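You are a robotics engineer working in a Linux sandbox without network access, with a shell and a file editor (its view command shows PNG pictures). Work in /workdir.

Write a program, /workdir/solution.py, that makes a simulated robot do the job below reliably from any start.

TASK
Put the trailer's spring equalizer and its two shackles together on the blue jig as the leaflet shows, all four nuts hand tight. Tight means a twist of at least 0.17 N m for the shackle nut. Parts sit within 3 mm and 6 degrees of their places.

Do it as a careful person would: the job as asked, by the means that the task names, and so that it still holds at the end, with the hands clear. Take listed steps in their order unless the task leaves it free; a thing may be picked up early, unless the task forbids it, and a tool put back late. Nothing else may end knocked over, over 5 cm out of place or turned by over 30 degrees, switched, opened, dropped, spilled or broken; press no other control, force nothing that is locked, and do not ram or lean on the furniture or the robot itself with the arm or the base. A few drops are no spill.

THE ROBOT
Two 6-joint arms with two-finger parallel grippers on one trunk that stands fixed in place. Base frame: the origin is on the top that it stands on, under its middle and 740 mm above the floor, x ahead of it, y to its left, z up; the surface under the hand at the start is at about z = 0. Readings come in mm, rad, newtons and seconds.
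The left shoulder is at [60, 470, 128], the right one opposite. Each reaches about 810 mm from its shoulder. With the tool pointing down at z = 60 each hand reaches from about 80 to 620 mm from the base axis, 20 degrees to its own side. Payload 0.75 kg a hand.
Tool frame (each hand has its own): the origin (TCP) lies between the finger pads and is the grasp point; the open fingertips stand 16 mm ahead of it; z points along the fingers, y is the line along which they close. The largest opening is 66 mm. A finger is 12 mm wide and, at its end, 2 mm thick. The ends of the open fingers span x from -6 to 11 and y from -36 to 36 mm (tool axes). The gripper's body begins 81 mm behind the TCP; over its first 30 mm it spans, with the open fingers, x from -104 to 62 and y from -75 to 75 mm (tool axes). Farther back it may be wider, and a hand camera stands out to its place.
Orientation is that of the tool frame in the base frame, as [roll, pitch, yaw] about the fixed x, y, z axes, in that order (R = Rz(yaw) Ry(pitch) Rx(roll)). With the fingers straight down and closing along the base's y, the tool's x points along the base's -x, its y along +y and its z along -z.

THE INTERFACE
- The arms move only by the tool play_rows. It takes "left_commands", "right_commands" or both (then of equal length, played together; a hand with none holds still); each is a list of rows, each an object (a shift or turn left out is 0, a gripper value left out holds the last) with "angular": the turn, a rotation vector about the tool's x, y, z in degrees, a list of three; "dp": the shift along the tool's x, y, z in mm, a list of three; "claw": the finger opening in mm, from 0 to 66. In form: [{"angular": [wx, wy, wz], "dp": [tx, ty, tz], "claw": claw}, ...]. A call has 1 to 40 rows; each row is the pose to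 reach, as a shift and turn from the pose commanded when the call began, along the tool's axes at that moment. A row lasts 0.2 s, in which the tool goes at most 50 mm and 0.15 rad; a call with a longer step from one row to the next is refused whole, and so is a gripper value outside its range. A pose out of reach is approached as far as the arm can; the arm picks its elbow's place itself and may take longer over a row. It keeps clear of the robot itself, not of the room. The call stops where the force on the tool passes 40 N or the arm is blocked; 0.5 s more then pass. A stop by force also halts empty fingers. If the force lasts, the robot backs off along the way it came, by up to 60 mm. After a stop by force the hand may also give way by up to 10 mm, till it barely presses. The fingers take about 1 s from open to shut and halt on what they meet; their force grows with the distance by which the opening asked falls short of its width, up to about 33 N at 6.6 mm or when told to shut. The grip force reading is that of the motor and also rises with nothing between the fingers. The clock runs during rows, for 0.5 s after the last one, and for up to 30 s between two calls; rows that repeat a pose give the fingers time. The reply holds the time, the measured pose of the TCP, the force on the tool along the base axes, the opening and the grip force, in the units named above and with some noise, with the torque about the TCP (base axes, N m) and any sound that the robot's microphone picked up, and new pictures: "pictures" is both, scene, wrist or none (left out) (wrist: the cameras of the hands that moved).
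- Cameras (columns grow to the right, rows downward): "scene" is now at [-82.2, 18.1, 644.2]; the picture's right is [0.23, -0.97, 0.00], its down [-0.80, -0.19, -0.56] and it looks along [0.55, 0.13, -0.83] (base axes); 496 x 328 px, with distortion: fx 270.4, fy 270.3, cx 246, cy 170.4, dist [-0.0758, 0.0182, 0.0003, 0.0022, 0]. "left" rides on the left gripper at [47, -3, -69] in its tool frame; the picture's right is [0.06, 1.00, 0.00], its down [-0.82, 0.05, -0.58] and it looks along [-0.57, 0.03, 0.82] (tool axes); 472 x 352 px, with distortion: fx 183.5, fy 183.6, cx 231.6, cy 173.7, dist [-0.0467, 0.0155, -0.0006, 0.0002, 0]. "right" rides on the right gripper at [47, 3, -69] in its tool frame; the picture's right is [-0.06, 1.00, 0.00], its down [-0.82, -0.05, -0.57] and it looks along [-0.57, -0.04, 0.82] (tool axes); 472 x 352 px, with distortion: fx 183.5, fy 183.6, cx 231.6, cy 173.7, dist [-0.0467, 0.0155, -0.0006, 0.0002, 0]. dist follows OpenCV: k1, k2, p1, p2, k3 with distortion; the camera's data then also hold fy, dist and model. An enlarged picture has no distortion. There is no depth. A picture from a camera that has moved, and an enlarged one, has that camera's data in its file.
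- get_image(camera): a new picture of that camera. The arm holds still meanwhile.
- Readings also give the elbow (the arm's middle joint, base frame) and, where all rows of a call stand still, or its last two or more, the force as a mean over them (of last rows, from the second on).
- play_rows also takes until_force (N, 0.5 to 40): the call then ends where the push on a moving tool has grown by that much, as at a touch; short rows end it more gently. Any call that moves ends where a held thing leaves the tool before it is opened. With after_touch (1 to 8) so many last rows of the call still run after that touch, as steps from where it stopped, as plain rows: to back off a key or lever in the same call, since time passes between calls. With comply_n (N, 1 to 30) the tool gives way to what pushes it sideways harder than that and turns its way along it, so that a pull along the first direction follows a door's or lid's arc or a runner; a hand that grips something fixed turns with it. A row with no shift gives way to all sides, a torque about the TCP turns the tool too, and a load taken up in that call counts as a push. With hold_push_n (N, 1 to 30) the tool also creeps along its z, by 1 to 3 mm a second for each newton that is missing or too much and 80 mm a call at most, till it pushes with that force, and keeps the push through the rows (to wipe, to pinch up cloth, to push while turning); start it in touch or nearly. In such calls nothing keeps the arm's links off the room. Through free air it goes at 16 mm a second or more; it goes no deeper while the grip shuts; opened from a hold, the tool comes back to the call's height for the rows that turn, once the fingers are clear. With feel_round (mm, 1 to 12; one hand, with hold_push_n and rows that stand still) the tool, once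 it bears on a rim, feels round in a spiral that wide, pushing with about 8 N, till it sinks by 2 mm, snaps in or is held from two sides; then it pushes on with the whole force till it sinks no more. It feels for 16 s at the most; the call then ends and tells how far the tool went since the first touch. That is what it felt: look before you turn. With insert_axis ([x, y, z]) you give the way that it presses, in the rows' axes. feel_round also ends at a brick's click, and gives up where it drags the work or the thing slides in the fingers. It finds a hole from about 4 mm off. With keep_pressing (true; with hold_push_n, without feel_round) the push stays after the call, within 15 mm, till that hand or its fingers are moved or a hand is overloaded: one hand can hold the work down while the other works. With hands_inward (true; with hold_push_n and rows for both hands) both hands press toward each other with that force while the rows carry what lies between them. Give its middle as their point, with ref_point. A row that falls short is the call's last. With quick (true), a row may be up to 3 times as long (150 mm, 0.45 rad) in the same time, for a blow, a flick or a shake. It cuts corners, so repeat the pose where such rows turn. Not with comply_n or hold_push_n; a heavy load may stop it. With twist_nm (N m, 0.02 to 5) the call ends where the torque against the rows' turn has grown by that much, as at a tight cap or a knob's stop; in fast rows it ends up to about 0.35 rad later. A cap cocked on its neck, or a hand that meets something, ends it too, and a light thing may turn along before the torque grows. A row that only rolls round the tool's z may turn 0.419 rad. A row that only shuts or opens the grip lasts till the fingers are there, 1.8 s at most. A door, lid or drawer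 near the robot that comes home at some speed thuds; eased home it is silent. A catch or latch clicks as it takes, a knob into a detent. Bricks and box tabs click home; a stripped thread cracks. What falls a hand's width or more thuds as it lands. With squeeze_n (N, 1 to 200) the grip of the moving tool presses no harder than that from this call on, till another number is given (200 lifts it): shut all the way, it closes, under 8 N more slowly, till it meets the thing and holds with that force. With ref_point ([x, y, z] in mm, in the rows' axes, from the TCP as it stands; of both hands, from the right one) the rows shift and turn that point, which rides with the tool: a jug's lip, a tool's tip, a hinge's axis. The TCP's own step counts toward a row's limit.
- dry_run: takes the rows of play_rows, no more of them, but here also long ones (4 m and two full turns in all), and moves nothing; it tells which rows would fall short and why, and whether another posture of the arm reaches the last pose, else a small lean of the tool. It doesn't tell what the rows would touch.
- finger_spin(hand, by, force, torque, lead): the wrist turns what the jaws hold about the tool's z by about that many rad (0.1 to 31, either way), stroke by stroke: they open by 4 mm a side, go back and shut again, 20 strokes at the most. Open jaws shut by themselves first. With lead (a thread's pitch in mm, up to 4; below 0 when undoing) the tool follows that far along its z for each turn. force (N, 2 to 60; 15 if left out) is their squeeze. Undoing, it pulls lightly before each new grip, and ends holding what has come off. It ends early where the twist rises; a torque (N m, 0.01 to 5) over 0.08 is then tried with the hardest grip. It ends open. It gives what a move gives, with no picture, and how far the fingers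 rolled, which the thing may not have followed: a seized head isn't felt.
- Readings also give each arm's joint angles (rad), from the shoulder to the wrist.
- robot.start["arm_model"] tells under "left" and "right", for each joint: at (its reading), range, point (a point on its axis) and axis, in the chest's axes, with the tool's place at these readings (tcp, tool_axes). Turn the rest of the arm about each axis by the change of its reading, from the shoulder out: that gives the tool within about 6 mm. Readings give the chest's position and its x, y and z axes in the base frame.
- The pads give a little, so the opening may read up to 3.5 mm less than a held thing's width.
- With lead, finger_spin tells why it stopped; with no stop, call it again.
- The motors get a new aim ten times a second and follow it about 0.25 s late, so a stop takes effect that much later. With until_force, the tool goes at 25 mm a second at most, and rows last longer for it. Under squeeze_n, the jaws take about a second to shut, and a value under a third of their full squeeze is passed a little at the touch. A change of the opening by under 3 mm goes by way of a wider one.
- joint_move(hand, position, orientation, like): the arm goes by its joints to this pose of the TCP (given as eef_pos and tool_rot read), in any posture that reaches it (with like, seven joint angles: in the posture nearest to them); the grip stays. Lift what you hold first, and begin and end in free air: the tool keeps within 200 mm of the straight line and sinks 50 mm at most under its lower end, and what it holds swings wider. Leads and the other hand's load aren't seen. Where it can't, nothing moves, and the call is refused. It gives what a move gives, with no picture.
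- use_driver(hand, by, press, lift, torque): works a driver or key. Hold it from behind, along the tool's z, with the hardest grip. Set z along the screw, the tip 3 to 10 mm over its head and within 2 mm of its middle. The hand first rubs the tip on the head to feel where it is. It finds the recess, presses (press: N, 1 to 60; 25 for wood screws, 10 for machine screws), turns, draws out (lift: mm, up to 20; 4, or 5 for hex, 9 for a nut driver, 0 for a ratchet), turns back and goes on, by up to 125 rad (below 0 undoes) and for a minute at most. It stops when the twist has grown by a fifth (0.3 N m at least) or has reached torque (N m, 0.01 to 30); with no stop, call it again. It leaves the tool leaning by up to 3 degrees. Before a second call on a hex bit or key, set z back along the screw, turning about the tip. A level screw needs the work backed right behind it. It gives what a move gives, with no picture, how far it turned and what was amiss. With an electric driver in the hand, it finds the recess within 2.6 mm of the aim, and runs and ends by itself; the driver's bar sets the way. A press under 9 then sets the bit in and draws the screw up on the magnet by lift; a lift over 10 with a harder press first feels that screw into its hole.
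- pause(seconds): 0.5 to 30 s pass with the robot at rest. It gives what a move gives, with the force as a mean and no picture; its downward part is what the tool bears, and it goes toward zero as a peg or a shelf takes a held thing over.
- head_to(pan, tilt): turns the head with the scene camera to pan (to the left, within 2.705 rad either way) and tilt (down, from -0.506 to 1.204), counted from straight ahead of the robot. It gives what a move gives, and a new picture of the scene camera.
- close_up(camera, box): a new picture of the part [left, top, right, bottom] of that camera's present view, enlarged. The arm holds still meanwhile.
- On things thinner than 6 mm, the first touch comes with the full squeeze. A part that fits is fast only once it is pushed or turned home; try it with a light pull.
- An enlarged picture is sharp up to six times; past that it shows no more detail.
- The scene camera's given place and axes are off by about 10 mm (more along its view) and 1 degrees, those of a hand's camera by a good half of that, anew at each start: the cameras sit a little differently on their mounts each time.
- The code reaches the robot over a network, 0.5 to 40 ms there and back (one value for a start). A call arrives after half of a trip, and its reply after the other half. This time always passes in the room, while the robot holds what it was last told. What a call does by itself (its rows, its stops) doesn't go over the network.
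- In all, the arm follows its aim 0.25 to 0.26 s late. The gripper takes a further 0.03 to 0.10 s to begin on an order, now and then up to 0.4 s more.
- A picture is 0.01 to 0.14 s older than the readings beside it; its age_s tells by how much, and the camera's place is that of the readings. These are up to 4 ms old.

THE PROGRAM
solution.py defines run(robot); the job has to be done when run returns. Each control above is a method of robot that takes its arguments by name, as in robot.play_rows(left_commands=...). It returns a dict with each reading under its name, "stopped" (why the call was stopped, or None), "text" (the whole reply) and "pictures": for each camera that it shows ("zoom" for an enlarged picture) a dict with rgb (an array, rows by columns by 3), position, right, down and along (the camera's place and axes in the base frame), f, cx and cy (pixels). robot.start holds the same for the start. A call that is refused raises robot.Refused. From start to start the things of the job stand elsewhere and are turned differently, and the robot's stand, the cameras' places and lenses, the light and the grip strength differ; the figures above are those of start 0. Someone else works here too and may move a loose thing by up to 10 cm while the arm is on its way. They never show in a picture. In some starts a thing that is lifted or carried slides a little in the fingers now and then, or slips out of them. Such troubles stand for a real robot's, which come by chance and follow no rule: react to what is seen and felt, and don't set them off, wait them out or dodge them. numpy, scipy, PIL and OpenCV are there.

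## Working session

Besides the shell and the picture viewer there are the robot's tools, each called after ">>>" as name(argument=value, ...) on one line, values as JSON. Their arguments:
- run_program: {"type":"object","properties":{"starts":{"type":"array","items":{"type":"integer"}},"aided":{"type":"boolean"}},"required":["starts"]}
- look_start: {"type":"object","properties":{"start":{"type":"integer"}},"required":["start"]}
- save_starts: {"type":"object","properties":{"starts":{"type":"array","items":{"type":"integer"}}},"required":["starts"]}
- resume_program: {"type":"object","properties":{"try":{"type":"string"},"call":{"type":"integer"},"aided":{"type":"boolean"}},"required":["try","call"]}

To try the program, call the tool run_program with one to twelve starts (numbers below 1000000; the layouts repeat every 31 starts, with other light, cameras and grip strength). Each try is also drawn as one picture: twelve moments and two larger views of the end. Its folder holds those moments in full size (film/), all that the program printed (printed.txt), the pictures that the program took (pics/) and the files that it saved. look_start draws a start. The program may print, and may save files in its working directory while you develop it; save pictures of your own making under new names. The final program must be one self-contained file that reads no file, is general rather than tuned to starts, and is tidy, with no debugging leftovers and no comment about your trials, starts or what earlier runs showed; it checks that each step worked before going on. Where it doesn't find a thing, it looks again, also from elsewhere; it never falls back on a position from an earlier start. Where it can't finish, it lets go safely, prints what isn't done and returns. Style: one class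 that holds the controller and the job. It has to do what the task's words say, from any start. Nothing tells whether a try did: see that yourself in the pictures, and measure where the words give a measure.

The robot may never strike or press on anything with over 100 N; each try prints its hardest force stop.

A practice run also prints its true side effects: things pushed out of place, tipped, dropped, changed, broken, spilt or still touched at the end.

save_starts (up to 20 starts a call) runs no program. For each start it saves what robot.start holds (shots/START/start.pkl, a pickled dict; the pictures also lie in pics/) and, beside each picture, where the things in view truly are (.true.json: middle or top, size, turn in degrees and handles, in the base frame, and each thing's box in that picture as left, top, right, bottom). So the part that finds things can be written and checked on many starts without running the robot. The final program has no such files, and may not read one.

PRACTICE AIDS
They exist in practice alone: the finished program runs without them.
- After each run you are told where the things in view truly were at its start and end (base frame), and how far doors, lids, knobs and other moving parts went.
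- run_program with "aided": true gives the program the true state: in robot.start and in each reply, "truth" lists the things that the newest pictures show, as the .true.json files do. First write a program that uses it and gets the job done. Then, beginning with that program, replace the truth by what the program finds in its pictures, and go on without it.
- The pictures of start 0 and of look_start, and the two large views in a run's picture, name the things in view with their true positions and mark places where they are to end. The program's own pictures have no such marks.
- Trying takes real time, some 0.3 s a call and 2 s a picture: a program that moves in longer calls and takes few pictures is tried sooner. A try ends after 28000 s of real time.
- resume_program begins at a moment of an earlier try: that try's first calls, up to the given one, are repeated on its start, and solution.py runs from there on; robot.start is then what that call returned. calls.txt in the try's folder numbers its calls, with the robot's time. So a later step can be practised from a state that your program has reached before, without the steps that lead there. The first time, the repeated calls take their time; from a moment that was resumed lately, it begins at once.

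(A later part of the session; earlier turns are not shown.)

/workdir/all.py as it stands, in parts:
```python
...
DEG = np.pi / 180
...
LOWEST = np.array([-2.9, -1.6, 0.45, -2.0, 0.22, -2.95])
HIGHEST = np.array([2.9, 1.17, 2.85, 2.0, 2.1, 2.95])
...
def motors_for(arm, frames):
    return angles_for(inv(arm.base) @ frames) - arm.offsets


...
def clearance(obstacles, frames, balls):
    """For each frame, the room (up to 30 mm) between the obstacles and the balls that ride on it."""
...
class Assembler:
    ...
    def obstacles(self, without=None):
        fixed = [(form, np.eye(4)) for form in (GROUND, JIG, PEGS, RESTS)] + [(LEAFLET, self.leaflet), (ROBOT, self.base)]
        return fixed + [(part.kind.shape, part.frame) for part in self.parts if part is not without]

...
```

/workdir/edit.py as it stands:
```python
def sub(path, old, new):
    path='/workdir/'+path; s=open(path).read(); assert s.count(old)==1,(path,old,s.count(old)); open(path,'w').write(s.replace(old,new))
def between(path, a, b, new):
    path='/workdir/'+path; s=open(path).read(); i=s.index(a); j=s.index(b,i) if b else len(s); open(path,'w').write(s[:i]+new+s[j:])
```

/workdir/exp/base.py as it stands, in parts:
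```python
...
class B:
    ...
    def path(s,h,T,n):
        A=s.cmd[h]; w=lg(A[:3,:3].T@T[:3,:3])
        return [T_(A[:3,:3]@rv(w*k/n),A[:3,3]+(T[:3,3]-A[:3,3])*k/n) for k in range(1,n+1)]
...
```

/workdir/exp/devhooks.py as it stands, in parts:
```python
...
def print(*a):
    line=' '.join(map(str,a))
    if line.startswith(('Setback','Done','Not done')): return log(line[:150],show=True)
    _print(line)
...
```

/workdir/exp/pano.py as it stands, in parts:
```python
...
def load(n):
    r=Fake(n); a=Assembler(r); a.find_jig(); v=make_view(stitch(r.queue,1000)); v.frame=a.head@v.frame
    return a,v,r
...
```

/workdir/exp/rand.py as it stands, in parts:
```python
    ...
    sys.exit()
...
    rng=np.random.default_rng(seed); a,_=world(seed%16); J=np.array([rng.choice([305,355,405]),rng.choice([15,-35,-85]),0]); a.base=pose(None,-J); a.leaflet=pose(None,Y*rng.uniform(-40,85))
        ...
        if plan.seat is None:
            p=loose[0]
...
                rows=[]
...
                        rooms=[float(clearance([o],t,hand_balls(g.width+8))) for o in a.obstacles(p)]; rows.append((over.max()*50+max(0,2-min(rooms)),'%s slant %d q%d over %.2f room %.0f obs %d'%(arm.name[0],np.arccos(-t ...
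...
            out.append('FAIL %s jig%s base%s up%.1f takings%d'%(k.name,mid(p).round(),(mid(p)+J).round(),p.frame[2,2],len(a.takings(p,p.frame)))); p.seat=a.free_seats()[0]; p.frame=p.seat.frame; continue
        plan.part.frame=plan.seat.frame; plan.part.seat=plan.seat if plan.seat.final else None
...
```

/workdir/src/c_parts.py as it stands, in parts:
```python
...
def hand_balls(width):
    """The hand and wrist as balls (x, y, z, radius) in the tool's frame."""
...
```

```bash
cd /workdir && cat > /tmp/e8.py <<'EOF'
import sys; sys.path.insert(0,'/workdir')
from edit import *
sub('exp/rand.py','for seed in range(int(sys.argv[1]),int(sys.argv[2])):',"for seed in (map(int,sys.argv[2:]) if sys.argv[1]=='why' else range(int(sys.argv[1]),int(sys.argv[2]))):")
sub('exp/rand.py',"""            p=loose[0]; out.append(""","""            p=loose[0]
            if sys.argv[1]=='why':
                rows=[]
                for arm,g,S in product(a.arms,k.grips,k.symmetries):
                    t=p.frame@S@g.frame; q=motors_for(arm,t); over=np.maximum(0,np.maximum(LOWEST-q,q-HIGHEST))
                    if t[2,2]<-.55 and over[2]<.2:
                        rooms=[float(clearance([o],t,hand_balls(g.width+8))) for o in a.obstacles(p)]; rows.append((over.max()*50+max(0,2-min(rooms)),'%s slant %d q%d over %.2f room %.0f obs %d'%(arm.name[0],np.arccos(-t[2,2])/DEG,over.argmax()+1,over.max(),min(rooms),np.argmin(rooms))))
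                out.append([r for _,r in sorted(rows)[:2]])
            out.append(""")
EOF
python3 /tmp/e8.py; (./py exp/rand.py why 1 12 15 29 34 42 > /tmp/s1.txt 2>&1 & ./py exp/rand.py why 50 55 58 68 76 > /tmp/s2.txt 2>&1; wait; cat /tmp/s1.txt /tmp/s2.txt | cut -c1-150); python3 -c "
import pickle;m=pickle.load(open('shots/0/start.pkl','rb'))['arm_model']['left'];print([j['range'] for j in m['joints']] if 'joints' in m else m)"
```

```text
1 [355 -35] 20 [['l slant 45 q3 over 0.12 room -25 obs 5', 'l slant 44 q3 over 0.12 room -28 obs 5'], 'FAIL link jig[-130.  474.   12.] base[225. 439.
12 [355  15] 19 [['r slant 29 q1 over 0.00 room -4 obs 12', 'r slant 29 q1 over 0.00 room -4 obs 12'], 'FAIL nut jig[121. -50.  15.] base[476. -35.  1
15 [405 -85] 19 [['l slant 44 q1 over 0.00 room -7 obs 5', 'r slant 44 q1 over 0.00 room -7 obs 5'], 'FAIL link jig[-283.  124.   12.] base[122.  39. 
29 [405  15] 18 [['l slant 44 q4 over 0.35 room -21 obs 5', 'l slant 44 q4 over 0.39 room -25 obs 5'], 'FAIL link jig[-101.  521.   12.] base[304. 536
34 [305  15] 18 [['r slant 29 q1 over 0.00 room -2 obs 20', 'r slant 37 q1 over 0.00 room -3 obs 12'], 'FAIL nut jig[122. -74.  15.] base[427. -59.  1
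42 [305 -85] 19 [['l slant 44 q3 over 0.10 room -0 obs 5', 'l slant 44 q3 over 0.11 room -3 obs 5'], 'FAIL link jig[ -7. 513.  12.] base[298. 428.  12
50 [405 -85] 20 [['l slant 44 q1 over 0.00 room 0 obs 18', 'l slant 44 q1 over 0.00 room -3 obs 12'], 'FAIL link jig[ 11. 462.  12.] base[416. 377.  1
55 [405 -85] 19 [['l slant 44 q6 over 0.05 room 4 obs 14', 'l slant 44 q1 over 0.00 room -1 obs 14'], 'FAIL link jig[-129.  502.   12.] base[276. 417.
58 [355  15] 19 [['r slant 46 q1 over 0.00 room 0 obs 0', 'r slant 46 q1 over 0.00 room 0 obs 0'], 'FAIL nut jig[-212. -332.   11.] base[ 143. -317.  
68 [355 -35] 19 [['l slant 44 q3 over 0.14 room -14 obs 5', 'l slant 44 q3 over 0.15 room -18 obs 5'], 'FAIL link jig[-315.  324.   12.] base[ 40. 289
76 [355 -85] 20 [[], 'FAIL link jig[-133.  481.   12.] base[222. 396.  12.] up-0.1 takings0']
{'at': [0.97215, 0.70599, 0.0, 0.5133, 0.00017, 1.93784, 0.97145], 'range': [[-3.05433, 3.05433], [-1.81514, 1.22173], [0.0, 0.0], [0.03491, 3.10669], [-3.05433, 3.05433], [-1.8326, 2.19911], [-3.05433, 3.05433]], 'point': [[60.0, 470.0, -48.0], [60.0, 470.0, 0.0], [60.0, 470.0, 0.0], [195.2, 271.8, 189.7], [301.0, 116.6, 258.5], [353.9, 39.1, 293.0], [353.0, 40.4, 188.2]], 'axis': [[0.0, 0.0, -1.0], [0.8261, 0.5635, 0.0], [0.0, 0.0, 0.0], [0.8261, 0.5635, 0.0], [-0.529, 0.7756, -0.3443], [0.8262, 0.5634, -0.0002], [0.0089, -0.0127, 0.9999]], 'slides': [False, False, False, False, False, False, False], 'tcp': [352.2, 41.6, 93.2], 'tool_axes': [[-1.0, 0.0, 0.0081], [0.0001, 0.9999, 0.0127], [-0.0081, 0.0127, -0.9999]]}
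```

```bash
cd /workdir && ls && wc -l src/*.py && ls exp runs
```

```text
all.py
build.py
dev.py
edit.py
exp
lg
mont.py
pics
py
runs
shots
solution.py
src
src_v1
start0
   81 src/a_math.py
  122 src/b_shapes.py
  185 src/c_parts.py
  200 src/d_vision.py
  124 src/d_wsurvey.py
   92 src/e_arm.py
   69 src/f_plan.py
  154 src/g_control.py
  120 src/h_see.py
  358 src/i_handle.py
   68 src/j_nuts.py
  135 src/k_job.py
    4 src/z_run.py
 1712 total
exp:
aims.py
base.py
calls.py
ctl.py
ctl2.py
ctl3.py
devhooks.py
fake.py
fing.py
fing2.py
fingers.pkl
fric.py
full.py
hooktest.py
jig1.py
jig2.py
jigobs.pkl
kin1.py
lag.py
leaf.py
masks.py
pano.py
parts.py
parts2.py
plans.py
play.py
r15.py
rand.py
surv.py
t1.py
t2.py
t3.py
t4.py
t5.py
v1.py
v2.py

runs:
002_start1
003_start0
004_start1
004_start5
004_start7
004_start8
005_start11
005_start2
005_start5
006_start5
007_start5
008_start0
009_start0
010_start7
011_start4
011_start7
012_start7
013_start7
014_start7
015_start7
016_start7
017_start7
018_start7
019_start7
020_start7
021_start0
021_start1
021_start13
021_start14
021_start15
021_start3
021_start4
021_start5
021_start6
021_start8
022_start0
022_start13
022_start6
022_start8
```

```bash
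cd /workdir && cat src/a_math.py src/b_shapes.py src/c_parts.py
```

```text
from collections import Counter
from functools import lru_cache
from itertools import product
from types import SimpleNamespace as Record

import cv2
import numpy as np
from numpy.linalg import inv, norm
from scipy.optimize import least_squares
from scipy.spatial import ConvexHull
from scipy.spatial.transform import Rotation

cv2.setNumThreads(1)
X, Y, Z = np.eye(3)
DEG = np.pi / 180


# ---------------------------------------------------------------- rigid motions

def turn(vector):
    """Rotation matrix of a rotation vector."""
    return cv2.Rodrigues(np.asarray(vector, float))[0]


def turn_vector(rotation):
    return Rotation.from_matrix(rotation[:3, :3]).as_rotvec()


def pose(rotation=None, place=None):
    result = np.eye(4)
    if rotation is not None:
        result[:3, :3] = rotation[:3, :3]
    if place is not None:
        result[:3, 3] = place
    return result


def apply(frame, points):
    return np.asarray(points, float) @ frame[:3, :3].T + frame[:3, 3]


def shifted(frame, shift):
    return pose(frame, frame[:3, 3] + shift)


def nudged(frame, step):
    """The frame shifted by step[:3] and turned about its own origin by step[3:] (outer axes)."""
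    return pose(turn(step[3:]) @ frame[:3, :3], frame[:3, 3] + step[:3])


def gap(frame, goal):
    """The step that nudges frame to goal."""
    return np.r_[goal[:3, 3] - frame[:3, 3], turn_vector(goal[:3, :3] @ frame[:3, :3].T)]


def unit(vector):
    vector = np.asarray(vector, float)
    return vector / (norm(vector, axis=-1, keepdims=True) + 1e-12)


def angle_between(a, b):
    return np.arctan2(norm(np.cross(a, b)), np.dot(a, b))


def align(a, b):
    """The least rotation that takes direction a to direction b."""
    return turn(unit(np.cross(a, b)) * angle_between(a, b))


def wrap(angle, period=2 * np.pi):
    return (angle + period / 2) % period - period / 2


def heading(vector):
    return np.arctan2(vector[1], vector[0])


def circle(count, start=0.0):
    angles = start + np.arange(count) * 2 * np.pi / count
    return np.c_[np.cos(angles), np.sin(angles)]


# ---------------------------------------------------------------- shapes

def edge_samples(start, end, normal_a, normal_b, spacing=1.5):
    """Points along straight edges, as rows of: place, direction, the normals of both faces."""
    start, end, normal_a, normal_b = (np.reshape(a, (-1, 3)) for a in (start, end, normal_a, normal_b))
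    counts = np.maximum(1, np.round(norm(end - start, axis=1) / spacing)).astype(int)
    edge = np.repeat(np.arange(len(start)), counts)
    share = (np.arange(len(edge)) - (np.cumsum(counts) - counts)[edge] + 0.5) / counts[edge]
    along = (end - start)[edge]
    return np.c_[start[edge] + along * share[:, None], unit(along), normal_a[edge], normal_b[edge]]


def wall_edges(core, profile, rounded, facing, spacing):
    """Edges of a wall that keeps the distances of profile [(distance, z), ...] from a convex polygon."""
    if len(core) == 1:
        offsets = circle(48)
        anchors = np.repeat(core, 48, axis=0)
    else:
        sides = unit(np.roll(core, -1, axis=0) - core) @ [[0, -1], [1, 0]]
        anchors, offsets = [], []
        for corner, before, after in zip(core, np.roll(sides, 1, axis=0), sides):
            sweep = (heading(after) - heading(before)) % (2 * np.pi)
            angles = heading(before) + np.linspace(0, sweep, 2 + int(sweep / 0.14))
            fan = np.c_[np.cos(angles), np.sin(angles)] if rounded else [(before + after) / (1 + before @ after)]
            offsets.extend(fan)
            anchors.extend([corner] * len(fan))
        anchors, offsets = np.array(anchors), np.array(offsets)
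    grid = np.array([np.c_[anchors + r * offsets, np.full(len(anchors), z)] for r, z in profile])
    beside = np.roll(grid, -1, axis=1)
    faces = facing * unit(np.cross(beside[:-1] - grid[:-1], grid[1:] - grid[:-1]))
    cap = np.broadcast_to(Z, grid[:1].shape)
    capped = np.concatenate([-cap, faces, cap])
    return np.r_[edge_samples(grid, beside, capped[:-1], capped[1:], spacing),
                 edge_samples(grid[:-1], grid[1:], np.roll(faces, 1, axis=1), faces, spacing)]


def solid(core, profile, holes=(), rounded=True, spacing=1.5):
    """A convex polygon (or a line or a point), widened by a profile along z, with round holes (x, y, r)."""
    core, profile = np.array(core, float), np.array(profile, float)
    low, high = profile[0, 1], profile[-1, 1]
    edges = [wall_edges(core, profile, rounded, 1, spacing)]
    edges += [wall_edges(np.array([[x, y]]), [(r, low), (r, high)], True, -1, spacing) for x, y, r in holes]
    reach = profile[:, 0].max()
    return Record(core=core, profile=profile, holes=holes, edges=np.concatenate(edges), planes=None,
                  low=np.r_[core.min(0) - reach, low], high=np.r_[core.max(0) + reach, high])


def rod(x, y, radius, low, high, bore=None):
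    return solid([(x, y)], [(radius, low), (radius, high)], [(x, y, bore)] if bore else ())


def block(x0, x1, y0, y1, low, high, spacing=1.5):
    return solid([(x0, y0), (x1, y0), (x1, y1), (x0, y1)], [(0, low), (0, high)], rounded=False, spacing=spacing)


def hull(corners, spacing=1.0):
    """The convex solid around some corners."""
    corners = np.array(corners, float)
    mesh = ConvexHull(corners)
    normals = mesh.equations[:, :3]
    creases = [(*corners[np.delete(triangle, k)], normals[face], normals[other])
               for face, triangle in enumerate(mesh.simplices) for k, other in enumerate(mesh.neighbors[face])
               if other > face and normals[face] @ normals[other] < 0.98]
    return Record(planes=np.unique(mesh.equations.round(6), axis=0), low=corners.min(0), high=corners.max(0),
                  edges=edge_samples(*np.swapaxes(creases, 0, 1), spacing))


def shape(*solids):
    edges = np.concatenate([s.edges for s in solids])
    low, high = np.min([s.low for s in solids], 0), np.max([s.high for s in solids], 0)
    return Record(solids=solids, edges=edges, creased=np.sum(edges[:, 6:9] * edges[:, 9:], 1) < 0.8,
                  low=low, high=high, middle=(low + high) / 2, radius=norm(high - low) / 2)


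def box_corners(form):
    return np.array(list(product(*zip(form.low, form.high))))


def solid_distance(body, points):
    """About the distance of points from a solid; below zero inside it."""
    if body.planes is not None:
        return (points @ body.planes[:, :3].T + body.planes[:, 3]).max(-1)
    x, y, z = np.moveaxis(points, -1, 0)
    flat, inside = np.inf, len(body.core) > 2
    for (ax, ay), (dx, dy) in zip(body.core, np.roll(body.core, -1, axis=0) - body.core):
        share = np.clip(((x - ax) * dx + (y - ay) * dy) / (dx * dx + dy * dy + 1e-9), 0, 1)
        flat = np.minimum(flat, np.hypot(x - ax - share * dx, y - ay - share * dy))
        inside = inside & ((x - ax) * dy < (y - ay) * dx)
    flat = np.where(inside, -flat, flat) - np.interp(z, body.profile[:, 1], body.profile[:, 0])
    for hx, hy, radius in body.holes:
        flat = np.maximum(flat, radius - np.hypot(x - hx, y - hy))
    return np.maximum(flat, np.maximum(body.low[2] - z, z - body.high[2]))


def shape_distance(form, points):
    return np.min([solid_distance(s, points) for s in form.solids], axis=0)


def hidden(form, eye, points, margin):
    """Which points the shape, grown by margin, hides from the eye (all in the shape's frame)."""
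    result = np.zeros(len(points), bool)
    rays = eye - points + 1e-9
    near = np.flatnonzero(norm(np.cross(form.middle - points, unit(rays)), axis=1) < form.radius + margin)
    for body in form.solids if len(near) else ():
        a, b = ((bound - points[near]) / rays[near] for bound in (body.low - margin, body.high + margin))
        enter, leave = np.maximum(np.minimum(a, b).max(1), 0), np.minimum(np.maximum(a, b).min(1), 1)
        crossing = enter < leave
        if not crossing.any():
            continue
        index, enter, leave = near[crossing], enter[crossing], leave[crossing]
        if body.planes is not None:
            rate = rays[index] @ body.planes[:, :3].T + 1e-12
            cut = (margin - body.planes[:, 3] - points[index] @ body.planes[:, :3].T) / rate
            result[index] |= (np.where(rate < 0, cut, enter[:, None]).max(1).clip(0)
                              < np.where(rate > 0, cut, leave[:, None]).min(1).clip(max=1))
        else:
            shares = enter[:, None] + (leave - enter)[:, None] * np.linspace(0.002, 0.998, 10)
            probes = points[index, None] + rays[index, None] * shares[..., None]
            result[index] |= solid_distance(body, probes).min(1) < margin
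    return result



# ---------------------------------------------------------------- the hand, the jig and the parts
# Lengths are in mm. The jig's frame has its origin on the table under the middle of the blue plate,
# x towards the leaflet and z up.

PINCH = np.array([3.5, 0, 12])
NUT_IN_HAND = np.array([0.7, 0, 14.5])
WIDE_OPEN = 66.0
TIGHT_TWIST = 0.3  # N m
BOARD_TOP, PLATE_TOP = 9.0, 19.0
BOLT_X, BOLT_Y, PIN_X = (10.0, -56.0), (73.0, -73.0), 50.0
LINK_PLATE, LINK_HEIGHT, HALF_SPAN = 15.0, 83.0, 33.0


def finger_section(z, side, width):
    """The four corners of a finger's cross section, in the tool's frame."""
    left, right, inner, outer = (np.interp(z, [-81, -34, 16], ends) for ends in
                                 ([-19, -18.3, -1.55], [19, 18.6, 8.55], [5, 4.5, -0.07], [25, 24.5, 1.5]))
    return np.array([(x, side * (y + width / 2), z) for x in (left, right) for y in (inner, outer)])


@lru_cache(maxsize=16)
def fingers(width):
    solids = [hull(np.concatenate([finger_section(z, side, width) for z in (16, -34, -60)]), 0.5) for side in (-1, 1)]
    for finger in solids:
        finger.edges = finger.edges[finger.edges[:, 2] > -14]
    return shape(*solids)


@lru_cache(maxsize=16)
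def hand_balls(width):
    """The hand and wrist as balls (x, y, z, radius) in the tool's frame."""
    balls = []
    for side in (-1, 1):
        for z in (16, 10, 3, -5, -14, -24, -34, -46, -58, -70):
            corners = finger_section(z, side, width)
            balls += [(*p, 0) for p in np.r_[corners, (corners[:2] + corners[2:]) / 2]]
    balls += [(x, y, -96, 19) for x in (-18, 18) for y in (-62, -37, -12, 12, 37, 62)]
    balls += [(52, 0, -72, 15), (-50, 0, -125, 22), (-82, -11, -118, 27), (-82, 11, -118, 27)]
    return np.array(balls + [(0, 0, z, 42) for z in (-135, -170, -205)])


def ball_grid(xs, ys, zs, radius):
    return np.array([(x, y, z, radius) for x in xs for y in ys for z in zs], float)


def pin(x, low, high, radius=7.0, chamfer=1.4):
    return solid([(x, 0)], [(radius, low), (radius, high - chamfer), (radius - chamfer, high)], spacing=1.0)


def link_shape():
    ends = (-HALF_SPAN, HALF_SPAN)
    return shape(solid([(x, 0) for x in ends], [(16, 9), (16, LINK_PLATE)]),
                 *[rod(x, 0, 11.5, 0, 9) for x in ends], *[pin(x, LINK_PLATE, LINK_HEIGHT) for x in ends])


def equalizer_shape():
    """Three tubes between two thin plates, without the edges along which they merge."""
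    centres = np.array([(0, BOLT_Y[0]), (0, BOLT_Y[1]), (PIN_X - BOLT_X[0], 0)])
    out = 16.1 * unit([centres[0, 1], centres[2, 0]])
    left = np.array([centres[2] + out, centres[0] + out, centres[0] - [11.35, 0]])
    core, holes = np.r_[left, left[::-1] * [1, -1]], [(x, y, 11.55) for x, y in centres]
    plates = [solid(core, [(0, z), (0, z + 3)], holes, rounded=False) for z in (-22, 19)]
    tubes = [rod(x, y, 16.1, -22, 22, bore) for x, y, bore in holes]
    filled = solid(core, [(0, -30), (0, 30)], rounded=False)
    for body in plates + tubes:
        from_centre = norm(body.edges[:, None, :2] - centres, axis=2).min(1)
        merged = (solid_distance(filled, body.edges[:, :3]) < -0.1) & (abs(body.edges[:, 2]) > 21.9)
        body.edges = body.edges[from_centre > 16 if len(body.core) > 1 else (from_centre < 14) | ~merged]
    return shape(*plates, *tubes)


def nut_shape(chamfer=1.0):
    """A hexagon whose corners are turned off towards its round faces."""
    prism = solid(12.7 * circle(6), [(0, -6), (0, 6)], [(0, 0, 7.4)], rounded=False, spacing=1.0)
    core = rod(0, 0, 10.9, -6, 6)
    core.edges = core.edges[abs(core.edges[:, 2]) > 5.99]
    beyond = np.maximum(0, norm(prism.edges[:, :2], axis=1) - 11)
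    prism.edges[:, 2] *= 1 - chamfer * beyond / 6
    return shape(prism, core)


def grips(point, width, headings, tilts=(0, 15, 30, 38, 45, 53), cost=0.0, spare=22, final=True):
    """Ways to pinch a point of a part from above: turned to headings, then tilted about the closing line.

    A grip that isn't final only serves to stand the part somewhere else.
    """
    return [Record(frame=pose(turn(Z * a * DEG) @ turn(Y * (np.pi + tilt * DEG)), point) @ pose(None, -PINCH),
                   width=width, opening=width + spare, cost=cost + (tilt / 30) ** 2, final=final)
            for a in headings for tilt in sorted({*tilts, *np.negative(tilts)})]


def kind(name, colour, form, balls, holes, turns, two_sided, ways, lying=None, drop=0.0, speed=300.0, droop=0.0):
    """A kind of part. It looks the same after each of so many turns about z and, if two sided, upside down.

    It rests upright or tipped about x by the angle lying. It is carried at speed, makes the shoulder droop (rad)
    and is let go at the height drop over its seat.
    """
    symmetries = [pose(turn(Z * 2 * np.pi * k / turns) @ turn(X * np.pi * flip))
                  for flip in range(1 + two_sided) for k in range(turns)]
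    rests = [turn(Z * yaw * DEG) for yaw in range(0, 360 // turns, 15)]
    if lying:
        rests += [turn(Z * yaw * DEG) @ turn(X * lying * DEG) for yaw in range(0, 180 if two_sided else 360, 15)]
    return Record(name=name, colour=colour, shape=form, balls=balls, symmetries=np.array(symmetries), rests=rests,
                  grips=ways, drop=drop, speed=speed, droop=droop, feet=np.array([(x, y, form.low[2]) for x, y in holes]))


ENDS = [(-HALF_SPAN, 0), (HALF_SPAN, 0)]
LINK = kind("link", "steel", link_shape(),
            np.r_[ball_grid((-33, 0, 33), [0], [14], 16), ball_grid((-33, 33), [0], (36, 50, 63, 76), 8)],
            ENDS, 2, False, grips((HALF_SPAN, 0, 62), 14, (90, 270)), lying=98, speed=240, droop=0.004)
BUSHING = kind("bushing", "yellow", shape(rod(0, 0, 11, -22, 22, 7.5)), ball_grid([0], [0], (-12, 0, 12), 12),
               [(0, 0)], 24, True, grips((0, 0, 8), 22, [0]), lying=90)
EQUALIZER = kind("equalizer", "black", equalizer_shape(),
                 np.r_[ball_grid([0], np.linspace(-73, 73, 7), (-8, 8), 17), ball_grid([20], (-36, 36), (-8, 8), 17),
                       ball_grid([40], [0], (-8, 8), 17)],
                 [(0, BOLT_Y[0]), (0, BOLT_Y[1]), (PIN_X - BOLT_X[0], 0)], 1, True,
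                 grips((10, 0, 15), 43, (90, 270), (0, 8, 15), spare=9), drop=25, speed=190, droop=0.016)
STRAP = kind("strap", "steel", shape(solid(ENDS, [(16, -3), (16, 3)], [(x, y, 7.6) for x, y in ENDS])),
             ball_grid((-42, -21, 0, 21, 42), (-10, 10), [0], 5), ENDS, 2, True,
             grips((0, 0, 0), 32, [0], (0, 15, 30)) + grips((0, 0, 2), 32, [0], (0, 15), cost=3), drop=2)
WASHER = kind("washer", "yellow", shape(rod(0, 0, 14.5, -1.5, 1.5, 8.0)), ball_grid((-8, 8), (-8, 8), [0], 4),
              [(0, 0)], 24, True,
              grips((0, 0, 0.5), 29, [0], (0, 8, 15, 30)) + grips((0, 0, 2.5), 29, [0], (0, 8), cost=3), drop=4)
NUT = kind("nut", "yellow", nut_shape(), ball_grid((-5, 5), (-5, 5), [0], 7), [(0, 0)], 6, True,
           grips((NUT_IN_HAND[0] - PINCH[0], 0, 1), 22, [0], [0]) + grips((0, 0, 1), 22, [0], final=False)
           + [way for x in (-4, 4) for way in grips((x, 0, 3), 22, [0], (0, 30), cost=4, final=False)]
           + grips((0, 0, 1), 25, [90], (38, 45, 53), cost=2, final=False), lying=90)
TOWING_GRIPS = [way for y in BOLT_Y for way in
                grips((0, y, 14), 32, np.sign(y) * 14 + np.array([90, 270]), (0, 15, 30, 45), final=False)]
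KINDS = [LINK, BUSHING, EQUALIZER, STRAP, WASHER, NUT]

JIG = shape(block(-79.6, 79.6, -104.5, 104.5, PLATE_TOP - 9, PLATE_TOP),
            block(-72.96, -48.67, -37.19, 37.19, PLATE_TOP, PLATE_TOP + 0.05),
            *[rod(x, y, 17.17, PLATE_TOP, PLATE_TOP + 6.1, 13.85) for x in BOLT_X for y in BOLT_Y],
            rod(PIN_X, 0, 15.1, PLATE_TOP, PLATE_TOP + 15.1), pin(PIN_X, PLATE_TOP + 15.1, PLATE_TOP + 67.2, 6.95, 1))
JIG_TOP = shape(JIG.solids[1], *JIG.solids[-2:])  # its label and its pin
BOARD = shape(block(-195, 135, -400, 400, BOARD_TOP - 0.5, BOARD_TOP, spacing=3))
PEGS = shape(*[rod(x, y, 5.25, BOARD_TOP, BOARD_TOP + 14) for x, y in
               ((-15, 320), (-75, 320), (-135, 320), (-155, 260), (-155, 195), (-155, 130))])
RESTS = shape(*[block(-76, -34, y - 6, y + 6, 0, 17) for y in (-165, -220, -275, -330)],
              *[block(30, 80, y - 12, y + 12, 0, 19) for y in (-175, -240)])
LEAFLET = shape(hull([(x, y, z) for x, z in ((155, 0), (300, 0), (207, 330), (300, 330)) for y in (-221, 221)], 50))
GROUND = shape(block(-195, 135, -400, 400, -20, BOARD_TOP - 3, 500), block(-900, 900, -900, 900, -200, -3, 500))
TABLE = shape(block(-80, 720, -620, 620, -1, 0, 100))
ROBOT = shape(rod(0, 0, 55, 0, 15), hull([(x - z / 4, y, z) for x, y in 30 * circle(8) for z in (0, 480)], 20),
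              *[rod(60, y, radius, 0, top) for y in (-470, 470) for radius, top in ((102, 12), (68, 150))])


def level(places):
    """The height of what lies under places: a rest, the jig's plate, the board or the table."""
    flat = np.asarray(places)[..., :2]
    blocks = [*RESTS.solids, JIG.solids[0], BOARD]
    return np.select([((b.low[:2] < flat) & (flat < b.high[:2])).all(-1) for b in blocks], [b.high[2] for b in blocks], 0.0)


def sunk(form, frame):
    """The point of a shape that is deepest in the ground, and how deep; below zero if it is in the air."""
    rim = apply(frame, form.edges[:, :3])
    depths = level(rim) - rim[:, 2]
    return rim[depths.argmax()], depths.max()


def seats():
    """The places of the parts in the leaflet's order, each with the height over it at which the part goes on."""
    shoulder, tips = PLATE_TOP + LINK_PLATE, PLATE_TOP + LINK_HEIGHT
    bolts, pairs = [(x, y) for x in BOLT_X for y in BOLT_Y], [(np.mean(BOLT_X), y) for y in BOLT_Y]
    steps = [(LINK, pairs, PLATE_TOP, PLATE_TOP + 6), (BUSHING, [(PIN_X, 0)], shoulder, JIG.high[2]),
             (BUSHING, bolts, shoulder, tips), (EQUALIZER, [(BOLT_X[0], 0)], shoulder, tips),
             (STRAP, pairs, shoulder + 44, tips), (WASHER, bolts, shoulder + 50, tips), (NUT, bolts, shoulder + 53, tips)]
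    frames = [(sort, pose(None, (x, y, foot - sort.shape.low[2])), top - foot)
              for sort, places, foot, top in steps for x, y in places]
    return [Record(kind=sort, frame=frame, seen=frame, entry=entry, final=True) for sort, frame, entry in frames]


def top_of(part):
    return apply(part.frame, part.kind.shape.edges[:, :3])[:, 2].max()


def misfit(part, frame):
    """How far a part is from a frame: to the side, upwards, and by which angle."""
    relative = inv(frame) @ part.frame
    cosines = abs(np.diag(relative)[[0, 2] if len(part.kind.feet) > 1 else [2]])
    return norm(relative[:2, 3]), relative[2, 3], np.arccos(min(*cosines, 1))
```

```bash
cd /workdir && cat src/d_vision.py src/d_wsurvey.py
```

```text
# ---------------------------------------------------------------- matching shapes to pictures

PIXEL_ORIGIN = 0.5
TABLE_SIGHT = np.array([(-0.88, -0.62), (0.88, 0.43)])  # the corners of a panorama, as slopes


def camera_frame(picture):
    axes = np.array([picture[key] for key in ("right", "down", "along")]).T
    return pose(Rotation.from_matrix(axes).as_matrix(), picture["position"])


def make_view(picture):
    """An enlarged picture with its camera and its colour gradients."""
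    rgb = np.asarray(picture["rgb"], np.float32)
    smooth = cv2.GaussianBlur(rgb, (0, 0), 0.8)
    gx, gy = (cv2.Sobel(smooth, cv2.CV_32F, dx, 1 - dx, scale=1 / 8) for dx in (1, 0))
    grain = np.percentile(norm(gx[::3, ::3], axis=2), 30)
    faint = 2.0 * grain + 0.025 * cv2.GaussianBlur(rgb.mean(2), (0, 0), 3) + 0.3
    return Record(rgb=smooth, gx=gx, gy=gy, faint=faint.astype(np.float32), frame=camera_frame(picture), f=picture["f"],
                  centre=np.array([picture["cx"], picture["cy"]]) - PIXEL_ORIGIN,
                  size=np.array(rgb.shape[1::-1]), screens=[])


def stitch(pictures, f):
    """One picture out of enlarged ones of the same camera; later ones lie on top."""
    low, high = TABLE_SIGHT * f
    rgb = np.zeros((*np.round(high - low).astype(int)[::-1], 3), np.uint8)
    for picture in pictures:
        scale = f / picture["f"]
        shift = (PIXEL_ORIGIN - np.array([picture["cx"], picture["cy"]])) * scale - low - PIXEL_ORIGIN
        cv2.warpAffine(np.asarray(picture["rgb"], np.uint8), np.c_[scale * np.eye(2), shift], rgb.shape[1::-1], rgb,
                       cv2.INTER_LINEAR, cv2.BORDER_TRANSPARENT)
    return {**pictures[0], "rgb": rgb, "f": f, "cx": -low[0], "cy": -low[1]}


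def project(view, points):
    local = (points - view.frame[:3, 3]) @ view.frame[:3, :3]
    return view.centre + view.f * local[..., :2] / np.maximum(local[..., 2:], 1.0)


def sight(view, pixels):
    """Unit rays through pixels."""
    flat = (np.asarray(pixels, float) - view.centre) / view.f
    return unit(flat @ view.frame[:3, :2].T + view.frame[:3, 2])


def on_level(view, pixels, height):
    rays = sight(view, pixels)
    return view.frame[:3, 3] + rays * (height - view.frame[2, 3]) / rays[..., 2:]


def sample(image, pixels):
    """Values of an image at a table (rows, columns, 2) of places."""
    return cv2.remap(image, pixels.astype(np.float32), None, cv2.INTER_LINEAR)


def outline(view, form, frame, screens=(), spacing=3.0):
    """The edge points of a shape that show in a view: places, pixels and normals in the picture."""
    eye = apply(inv(frame), view.frame[:3, 3])
    towards = eye - form.edges[:, :3]
    front_a, front_b = (np.einsum("ij,ij->i", towards, form.edges[:, k:k + 3]) > 0 for k in (6, 9))
    edges = form.edges[(front_a != front_b) | (front_a & form.creased)]
    points = apply(frame, edges[:, :3])
    pixels = project(view, points)
    normals = unit(project(view, points + 0.1 * edges[:, 3:6] @ frame[:3, :3].T) - pixels) @ [[0, 1], [-1, 0]]
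    keep = np.flatnonzero(((pixels > 3) & (pixels < view.size - 4)).all(1))
    cells = (pixels[keep] / spacing).astype(int)
    keep = keep[np.unique(cells[:, 0] * 4096 + cells[:, 1], return_index=True)[1]]
    keep = keep[~hidden(form, eye, edges[keep, :3], -0.12)]
    for other, other_frame, margin in screens:
        back = inv(other_frame)
        keep = keep[~hidden(other, apply(back, view.frame[:3, 3]), apply(back, points[keep]), margin)]
    return points[keep], pixels[keep], normals[keep]


def edge_strength(view, pixels, normals):
    """Colour gradient across the normals (n, 2) at pixels (n, m, 2), and how sure an edge that is (0 to 1)."""
    normals = normals.astype(np.float32)
    across = sample(view.gx, pixels) * normals[:, :1, None] + sample(view.gy, pixels) * normals[:, 1:, None]
    power = np.einsum("ijk,ijk->ij", across, across)
    return np.sqrt(power), power / (power + sample(view.faint, pixels) ** 2 + 1e-6)


def edges_near(view, pixels, normals, reach, count=4):
    """The clearest edges along each normal: their distances in pixels and their weights."""
    steps = np.arange(-np.ceil(reach) - 1, np.ceil(reach) + 1.1)
    strength, sure = edge_strength(view, pixels[:, None] + normals[:, None] * steps[:, None], normals)
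    before, here, after = strength[:, :-2], strength[:, 1:-1], strength[:, 2:]
    weight = np.where((here > before) & (here >= after), sure[:, 1:-1], 0)
    weight *= np.sqrt(here / (here.max(1, keepdims=True) + 1e-6))
    offset = steps[1:-1] + np.clip(0.5 * (after - before) / np.maximum(2 * here - before - after, 1e-6), -0.5, 0.5)
    best = np.argsort(-weight, axis=1)[:, :count]
    return np.take_along_axis(offset, best, 1), np.take_along_axis(weight, best, 1)


def direction_maps(view):
    """Two images: how sure an edge each pixel is, times the cosine and sine of twice its direction."""
    if not hasattr(view, "directions"):
        xx, yy, xy = (np.einsum("ijk,ijk->ij", a, b) for a, b in
                      ((view.gx, view.gx), (view.gy, view.gy), (view.gx, view.gy)))
        view.directions = np.dstack([xx - yy, 2 * xy]) / (xx + yy + 2 * view.faint ** 2)[..., None]
    return view.directions


def slide(view, form, frame, reach, screens=(), blur=1.0):
    """Shift a shape across the view by up to reach (mm) to where it fits best: the frame and its score."""
    points, pixels, normals = outline(view, form, frame, screens)
    if len(points) < 12:
        return frame, 0.0
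    depth = 1 / np.mean(1 / ((points - view.frame[:3, 3]) @ view.frame[:3, 2]))
    span = int(min(reach * view.f / depth, 90)) + 1
    cells = np.round(pixels).astype(int)
    low, high = cells.min(0), cells.max(0) + 1
    stencil = np.zeros((*(high - low)[::-1], 2), np.float32)
    stencil[cells[:, 1] - low[1], cells[:, 0] - low[0]] = np.c_[2 * normals[:, 0] ** 2 - 1, 2 * normals.prod(1)]
    padded = cv2.copyMakeBorder(direction_maps(view), span, span, span, span, cv2.BORDER_CONSTANT)
    scores = cv2.matchTemplate(padded[low[1]:high[1] + 2 * span, low[0]:high[0] + 2 * span], stencil, cv2.TM_CCORR)
    _, score, _, where = cv2.minMaxLoc(cv2.GaussianBlur(scores, (0, 0), blur))
    return shifted(frame, view.frame[:3, :2] @ (np.array(where) - span) * depth / view.f), score / len(points)


def fit(views, members, frame, spread, reach=2.0, expected=None, rounds=3):
    """Fit a rigid group of shapes, members = [(shape, its frame in the group)], to the edges in the views.

    The group is expected at a frame, within spread (six deviations, or their covariance). Edges are sought
    up to reach (mm) from the outline. The result holds the frame, what the pictures tell about it
    (information), the number of outline points in view and the share of them that lie on an edge.
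    """
    expected = frame if expected is None else expected
    prior = inv(spread) if np.ndim(spread) == 2 else np.diag(1 / np.square(spread))
    result = Record(frame=frame, information=np.zeros((6, 6)), count=0, score=0.0)
    for _ in range(rounds):
        found = []
        for view in views:
            for index, (form, local) in enumerate(members):
                others = [(f, frame @ l, 0.3) for k, (f, l) in enumerate(members) if k != index]
                points, pixels, normals = outline(view, form, frame @ local, view.screens + others)
                if len(points) == 0:
                    continue
                scale = view.f / ((points - view.frame[:3, 3]) @ view.frame[:3, 2])
                slope = np.c_[normals, -np.sum(normals * (pixels - view.centre), 1) / view.f]
                slope = slope @ view.frame[:3, :3].T * scale[:, None]
                span = np.clip(reach * np.median(scale), 2.5, 30)
                found.append((np.c_[slope, np.cross(points - frame[:3, 3], slope)],
                              *edges_near(view, pixels, normals, span), np.full(len(points), span),
                              np.maximum(0.6, 0.12 * scale)))
        if not found:
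            break
        slope, offset, weight, span, sharp = (np.concatenate(column) for column in zip(*found))
        pull, step = gap(frame, expected), np.zeros(6)
        for shrink in np.geomspace(0.5, 0.15, 8):
            width = np.maximum(span * shrink, sharp)
            miss = offset - (slope @ step)[:, None]
            belief = weight * np.exp(-0.5 * (miss / width[:, None]) ** 2)
            total = belief.sum(1) + 1e-9
            trust = total / (total + 0.25) / (3 * width) ** 2
            information = slope.T @ (slope * trust[:, None])
            step = np.linalg.solve(information + prior,
                                   slope.T @ (trust * (belief * offset).sum(1) / total) + prior @ pull)
        frame, reach = nudged(frame, step), reach * 0.45
        on_edge = (weight * np.exp(-0.5 * (miss / (1.7 * sharp[:, None])) ** 2)).max(1)
        result = Record(frame=frame, information=information, count=len(slope), score=float(on_edge.mean()))
    return result


def search(views, members, guesses, spread, leeway, reach, enough=0.8):
    """The best fit that starts from one of the guesses, each first slid by up to leeway (mm) in the first view."""
    best = None
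    for guess in guesses:
        form, local = members[0]
        moved, _ = slide(views[0], form, guess @ local, leeway, views[0].screens, blur=2.0)
        found = fit(views, members, moved @ inv(local), spread, reach, guess, rounds=3 + (reach > 2) + (reach > 5))
        if best is None or found.score > best.score:
            best = found
        if best.score > enough:
            break
    return best


def seen_from(view, frame):
    """The same view, reckoned in another frame."""
    back = inv(frame)
    return Record(**{**vars(view), "frame": back @ view.frame,
                     "screens": [(form, back @ place, margin) for form, place, margin in view.screens]})


def blue_plates(view):
    """Places and headings of the blue patches that are about as large as the jig."""
    red, green, blue = np.moveaxis(view.rgb + 5, 2, 0)
    blueness = np.log(blue * blue / (red * green))
    plates = []
    for level in np.percentile(blueness, 99) * np.array([0.7, 0.55, 0.85]):
        mask = cv2.morphologyEx((blueness > level).astype(np.uint8), cv2.MORPH_OPEN, np.ones((3, 3)))
        for contour in cv2.findContours(mask, cv2.RETR_EXTERNAL, cv2.CHAIN_APPROX_SIMPLE)[0]:
            middle, sides, angle = cv2.minAreaRect(on_level(view, contour[:, 0], PLATE_TOP)[:, :2].astype(np.float32))
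            misfit = abs(np.sort(sides) - (JIG.high - JIG.low)[:2]).max()
            if misfit < 50:
                plates.append((misfit, (*middle, 0), wrap((angle + 90 * (sides[0] > sides[1])) * DEG, np.pi)))
    return [plate[1:] for plate in sorted(plates)]


# ---------------------------------------------------------------- finding loose parts

SMALLEST_PATCH = {"black": 2500, "steel": 700, "yellow": 180}  # pixels


def colour_masks(view):
    """Which pixels show black paint, bright steel, and brass or bronze, judged against the board's wood."""
    logs = np.log(view.rgb + 8)
    wood = project(view, ball_grid(range(-185, 130, 20), range(-390, 400, 20), [BOARD_TOP], 0)[:, :3])
    wood = wood[((wood > 0) & (wood < view.size - 1)).all(1)]
    red, green, blue = np.moveaxis(logs - np.median(sample(logs, wood[None])[0], axis=0), 2, 0)
    from_grey = np.hypot(red - green + 0.15, green - blue + 0.24)
    mirrors_wood = (red - green > -0.22) & (abs(red - blue + 0.1) < 0.3) & ~covered(view, [(BOARD, np.eye(4))], 14)
    return {"black": (from_grey < 0.2) & (green < -0.6), "steel": ((from_grey < 0.12) | mirrors_wood) & (green > -0.75),
            "yellow": (red - blue > 0.3) & (red - green > -0.12)}


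def find_leaflet(view):
    """The frame of the leaflet: where the ground behind the board looks bright over its whole width."""
    places = ball_grid(range(172, 200, 4), range(-400, 401, 2), [0], 0)[:, :3].reshape(7, -1, 3)
    bright = np.log(np.median(sample(view.rgb, project(view, places))[..., 0], axis=0) + 30)
    sums = np.convolve(bright, np.ones(213), "same")
    return pose(None, places[0, sums.argmax()] * Y)


def silhouette(view, form, frame):
    """The pixels that a shape covers: a small mask and its top left corner in the view."""
    rims = [cv2.convexHull(project(view, apply(frame, body.edges[:, :3])).astype(np.float32)) for body in form.solids]
    corners = np.concatenate(rims)[:, 0].clip(-300, view.size + 300)
    low = np.floor(corners.min(0)).astype(int)
    mask = np.zeros(np.ceil(corners.max(0) - low + 1).astype(int)[::-1], np.float32)
    for rim in rims:
        cv2.fillConvexPoly(mask, np.round((rim - low) * 8).astype(np.int32), 1, shift=3)
    return mask, low


def covered(view, things, margin):
    """The pixels that shapes cover, with a margin in pixels."""
    canvas = np.zeros(view.size[::-1], np.float32)
    for form, frame, *_ in things:
        mask, low = silhouette(view, form, frame)
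        canvas += cv2.warpAffine(mask, np.c_[np.eye(2), low], canvas.shape[::-1], flags=cv2.INTER_NEAREST)
    return cv2.dilate(canvas, np.ones((2 * margin + 1,) * 2)) > 0


def rested(form, rotation, eye, middle):
    """The frame of a shape that is moved along the line from the eye through its middle till it lies on the ground."""
    ray, rim = (middle - eye) / (middle - eye)[2], (form.edges[::3, :3] - form.middle) @ rotation[:3, :3].T
    middle = eye + ray * (level(middle) - rim[:, 2].min() - eye[2])
    for _ in range(3):
        middle = middle + ray * (level(middle + 0.9 * rim) - (middle + rim)[:, 2]).max()
    return pose(rotation, middle - rotation[:3, :3] @ form.middle)


def slope(form, frame):
    """The level axis about which a shape at the edge of the board or the jig may lean; zero elsewhere."""
    around = np.c_[circle(16), np.zeros(16)]
    places = apply(frame, form.middle) + around * form.radius
    heights = np.where(abs(places[:, 1]) < JIG.high[1], level(places), np.minimum(level(places), BOARD_TOP))
    return np.cross(unit(((heights - heights.mean()) @ around).round(3)), Z)


def overlap(view, form, frame, evidence, reach):
    """Shift a shape by up to reach (pixels) to where it covers most evidence: its middle, that sum and its area."""
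    mask, low = silhouette(view, form, frame)
    window = cv2.warpAffine(evidence, np.c_[np.eye(2), reach - low], np.add(mask.shape[::-1], 2 * reach).tolist())
    _, total, _, where = cv2.minMaxLoc(cv2.matchTemplate(window, mask, cv2.TM_CCORR))
    middle = apply(frame, form.middle)
    return on_level(view, project(view, middle) + where - reach, middle[2]), total, mask.sum()


def explain(view, sort, blob, evidence):
    """The pose in which a part of this kind fits a patch of its colour best, with its scores."""
    form, eye = sort.shape, view.frame[:3, 3]
    pixels = np.argwhere(blob)[:, ::-1]
    reach, options = int(np.ptp(pixels, axis=0).max() / 2), []
    for rotation in sort.rests:
        frame = rested(form, rotation, eye, on_level(view, pixels.mean(0), 20))
        middle, total, area = overlap(view, form, frame, evidence, reach)
        if total > 0.2 * area:
            options.append((total, rested(form, rotation, eye, middle)))
    ranked = [frame for _, frame in sorted(options, key=lambda option: -option[0])]
    upright = [frame for frame in ranked if frame[2, 2] > 0.5][:4 if sort is NUT else 3]
    starts = [(frame, 0) for frame in upright + [frame for frame in ranked if frame[2, 2] < 0.5][:3]]
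    starts += [(frame, rise / form.radius) for frame, _ in starts if slope(form, frame).any() for rise in (5, 10)]
    best = Record(merit=0.0)
    for frame, lean in starts:
        start = rested(form, turn(lean * slope(form, frame)) @ frame[:3, :3], eye, apply(frame, form.middle))
        local, tip = pose(start, -start[:3, :3] @ form.middle), 0.1 if lean else 0.004
        found = search([view], [(form, local)], [start @ inv(local)], (4, 4, 0.5, tip, tip, 0.2), 5, 1 + form.radius / 14)
        found.frame = found.frame @ local
        _, total, area = overlap(view, form, found.frame, evidence, 0)
        found.merit = found.score + 0.5 * total / np.sqrt(area * np.clip(len(pixels), area, 2 * area)) - 0.05 * (lean > 0)
        best = max(best, found, key=lambda option: option.merit)
    best.kind = sort
    return best


def find_parts(view, sorts, table):
    """Whatever looks like a part of these kinds on the table. The view's screens are left out."""
    masks, found = colour_masks(view), []
    open_ground = covered(view, [table], 0) & ~covered(view, view.screens, 4)
    background = open_ground & ~np.any(list(masks.values()), axis=0)
    for colour, mask in masks.items():
        left, candidates = (mask & open_ground).astype(np.uint8), [sort for sort in sorts if sort.colour == colour]
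        while candidates:
            left = cv2.morphologyEx(left, cv2.MORPH_OPEN, np.ones((3, 3)))
            contours = cv2.findContours(cv2.morphologyEx(left, cv2.MORPH_CLOSE, np.ones((5, 5))),
                                        cv2.RETR_EXTERNAL, cv2.CHAIN_APPROX_SIMPLE)[0]
            largest = max(contours, key=cv2.contourArea, default=None)
            if largest is None or cv2.contourArea(largest) < SMALLEST_PATCH[colour]:
                break
            blob = cv2.drawContours(np.zeros_like(left), [largest], 0, 1, cv2.FILLED) > 0
            evidence = np.where(blob | (left > 0), 1, -1.0 * background).astype(np.float32)
            part = max((explain(view, sort, blob, evidence) for sort in candidates), key=lambda option: option.merit)
            if part.merit > 0.65 and part.count > 25:
                found.append(part)
                view.screens = view.screens + [(part.kind.shape, part.frame, 0.5)]
                taken = covered(view, view.screens[-1:], 3)
                blob = taken if (taken & (left > 0)).any() else blob
            left[blob] = 0
    return found
```

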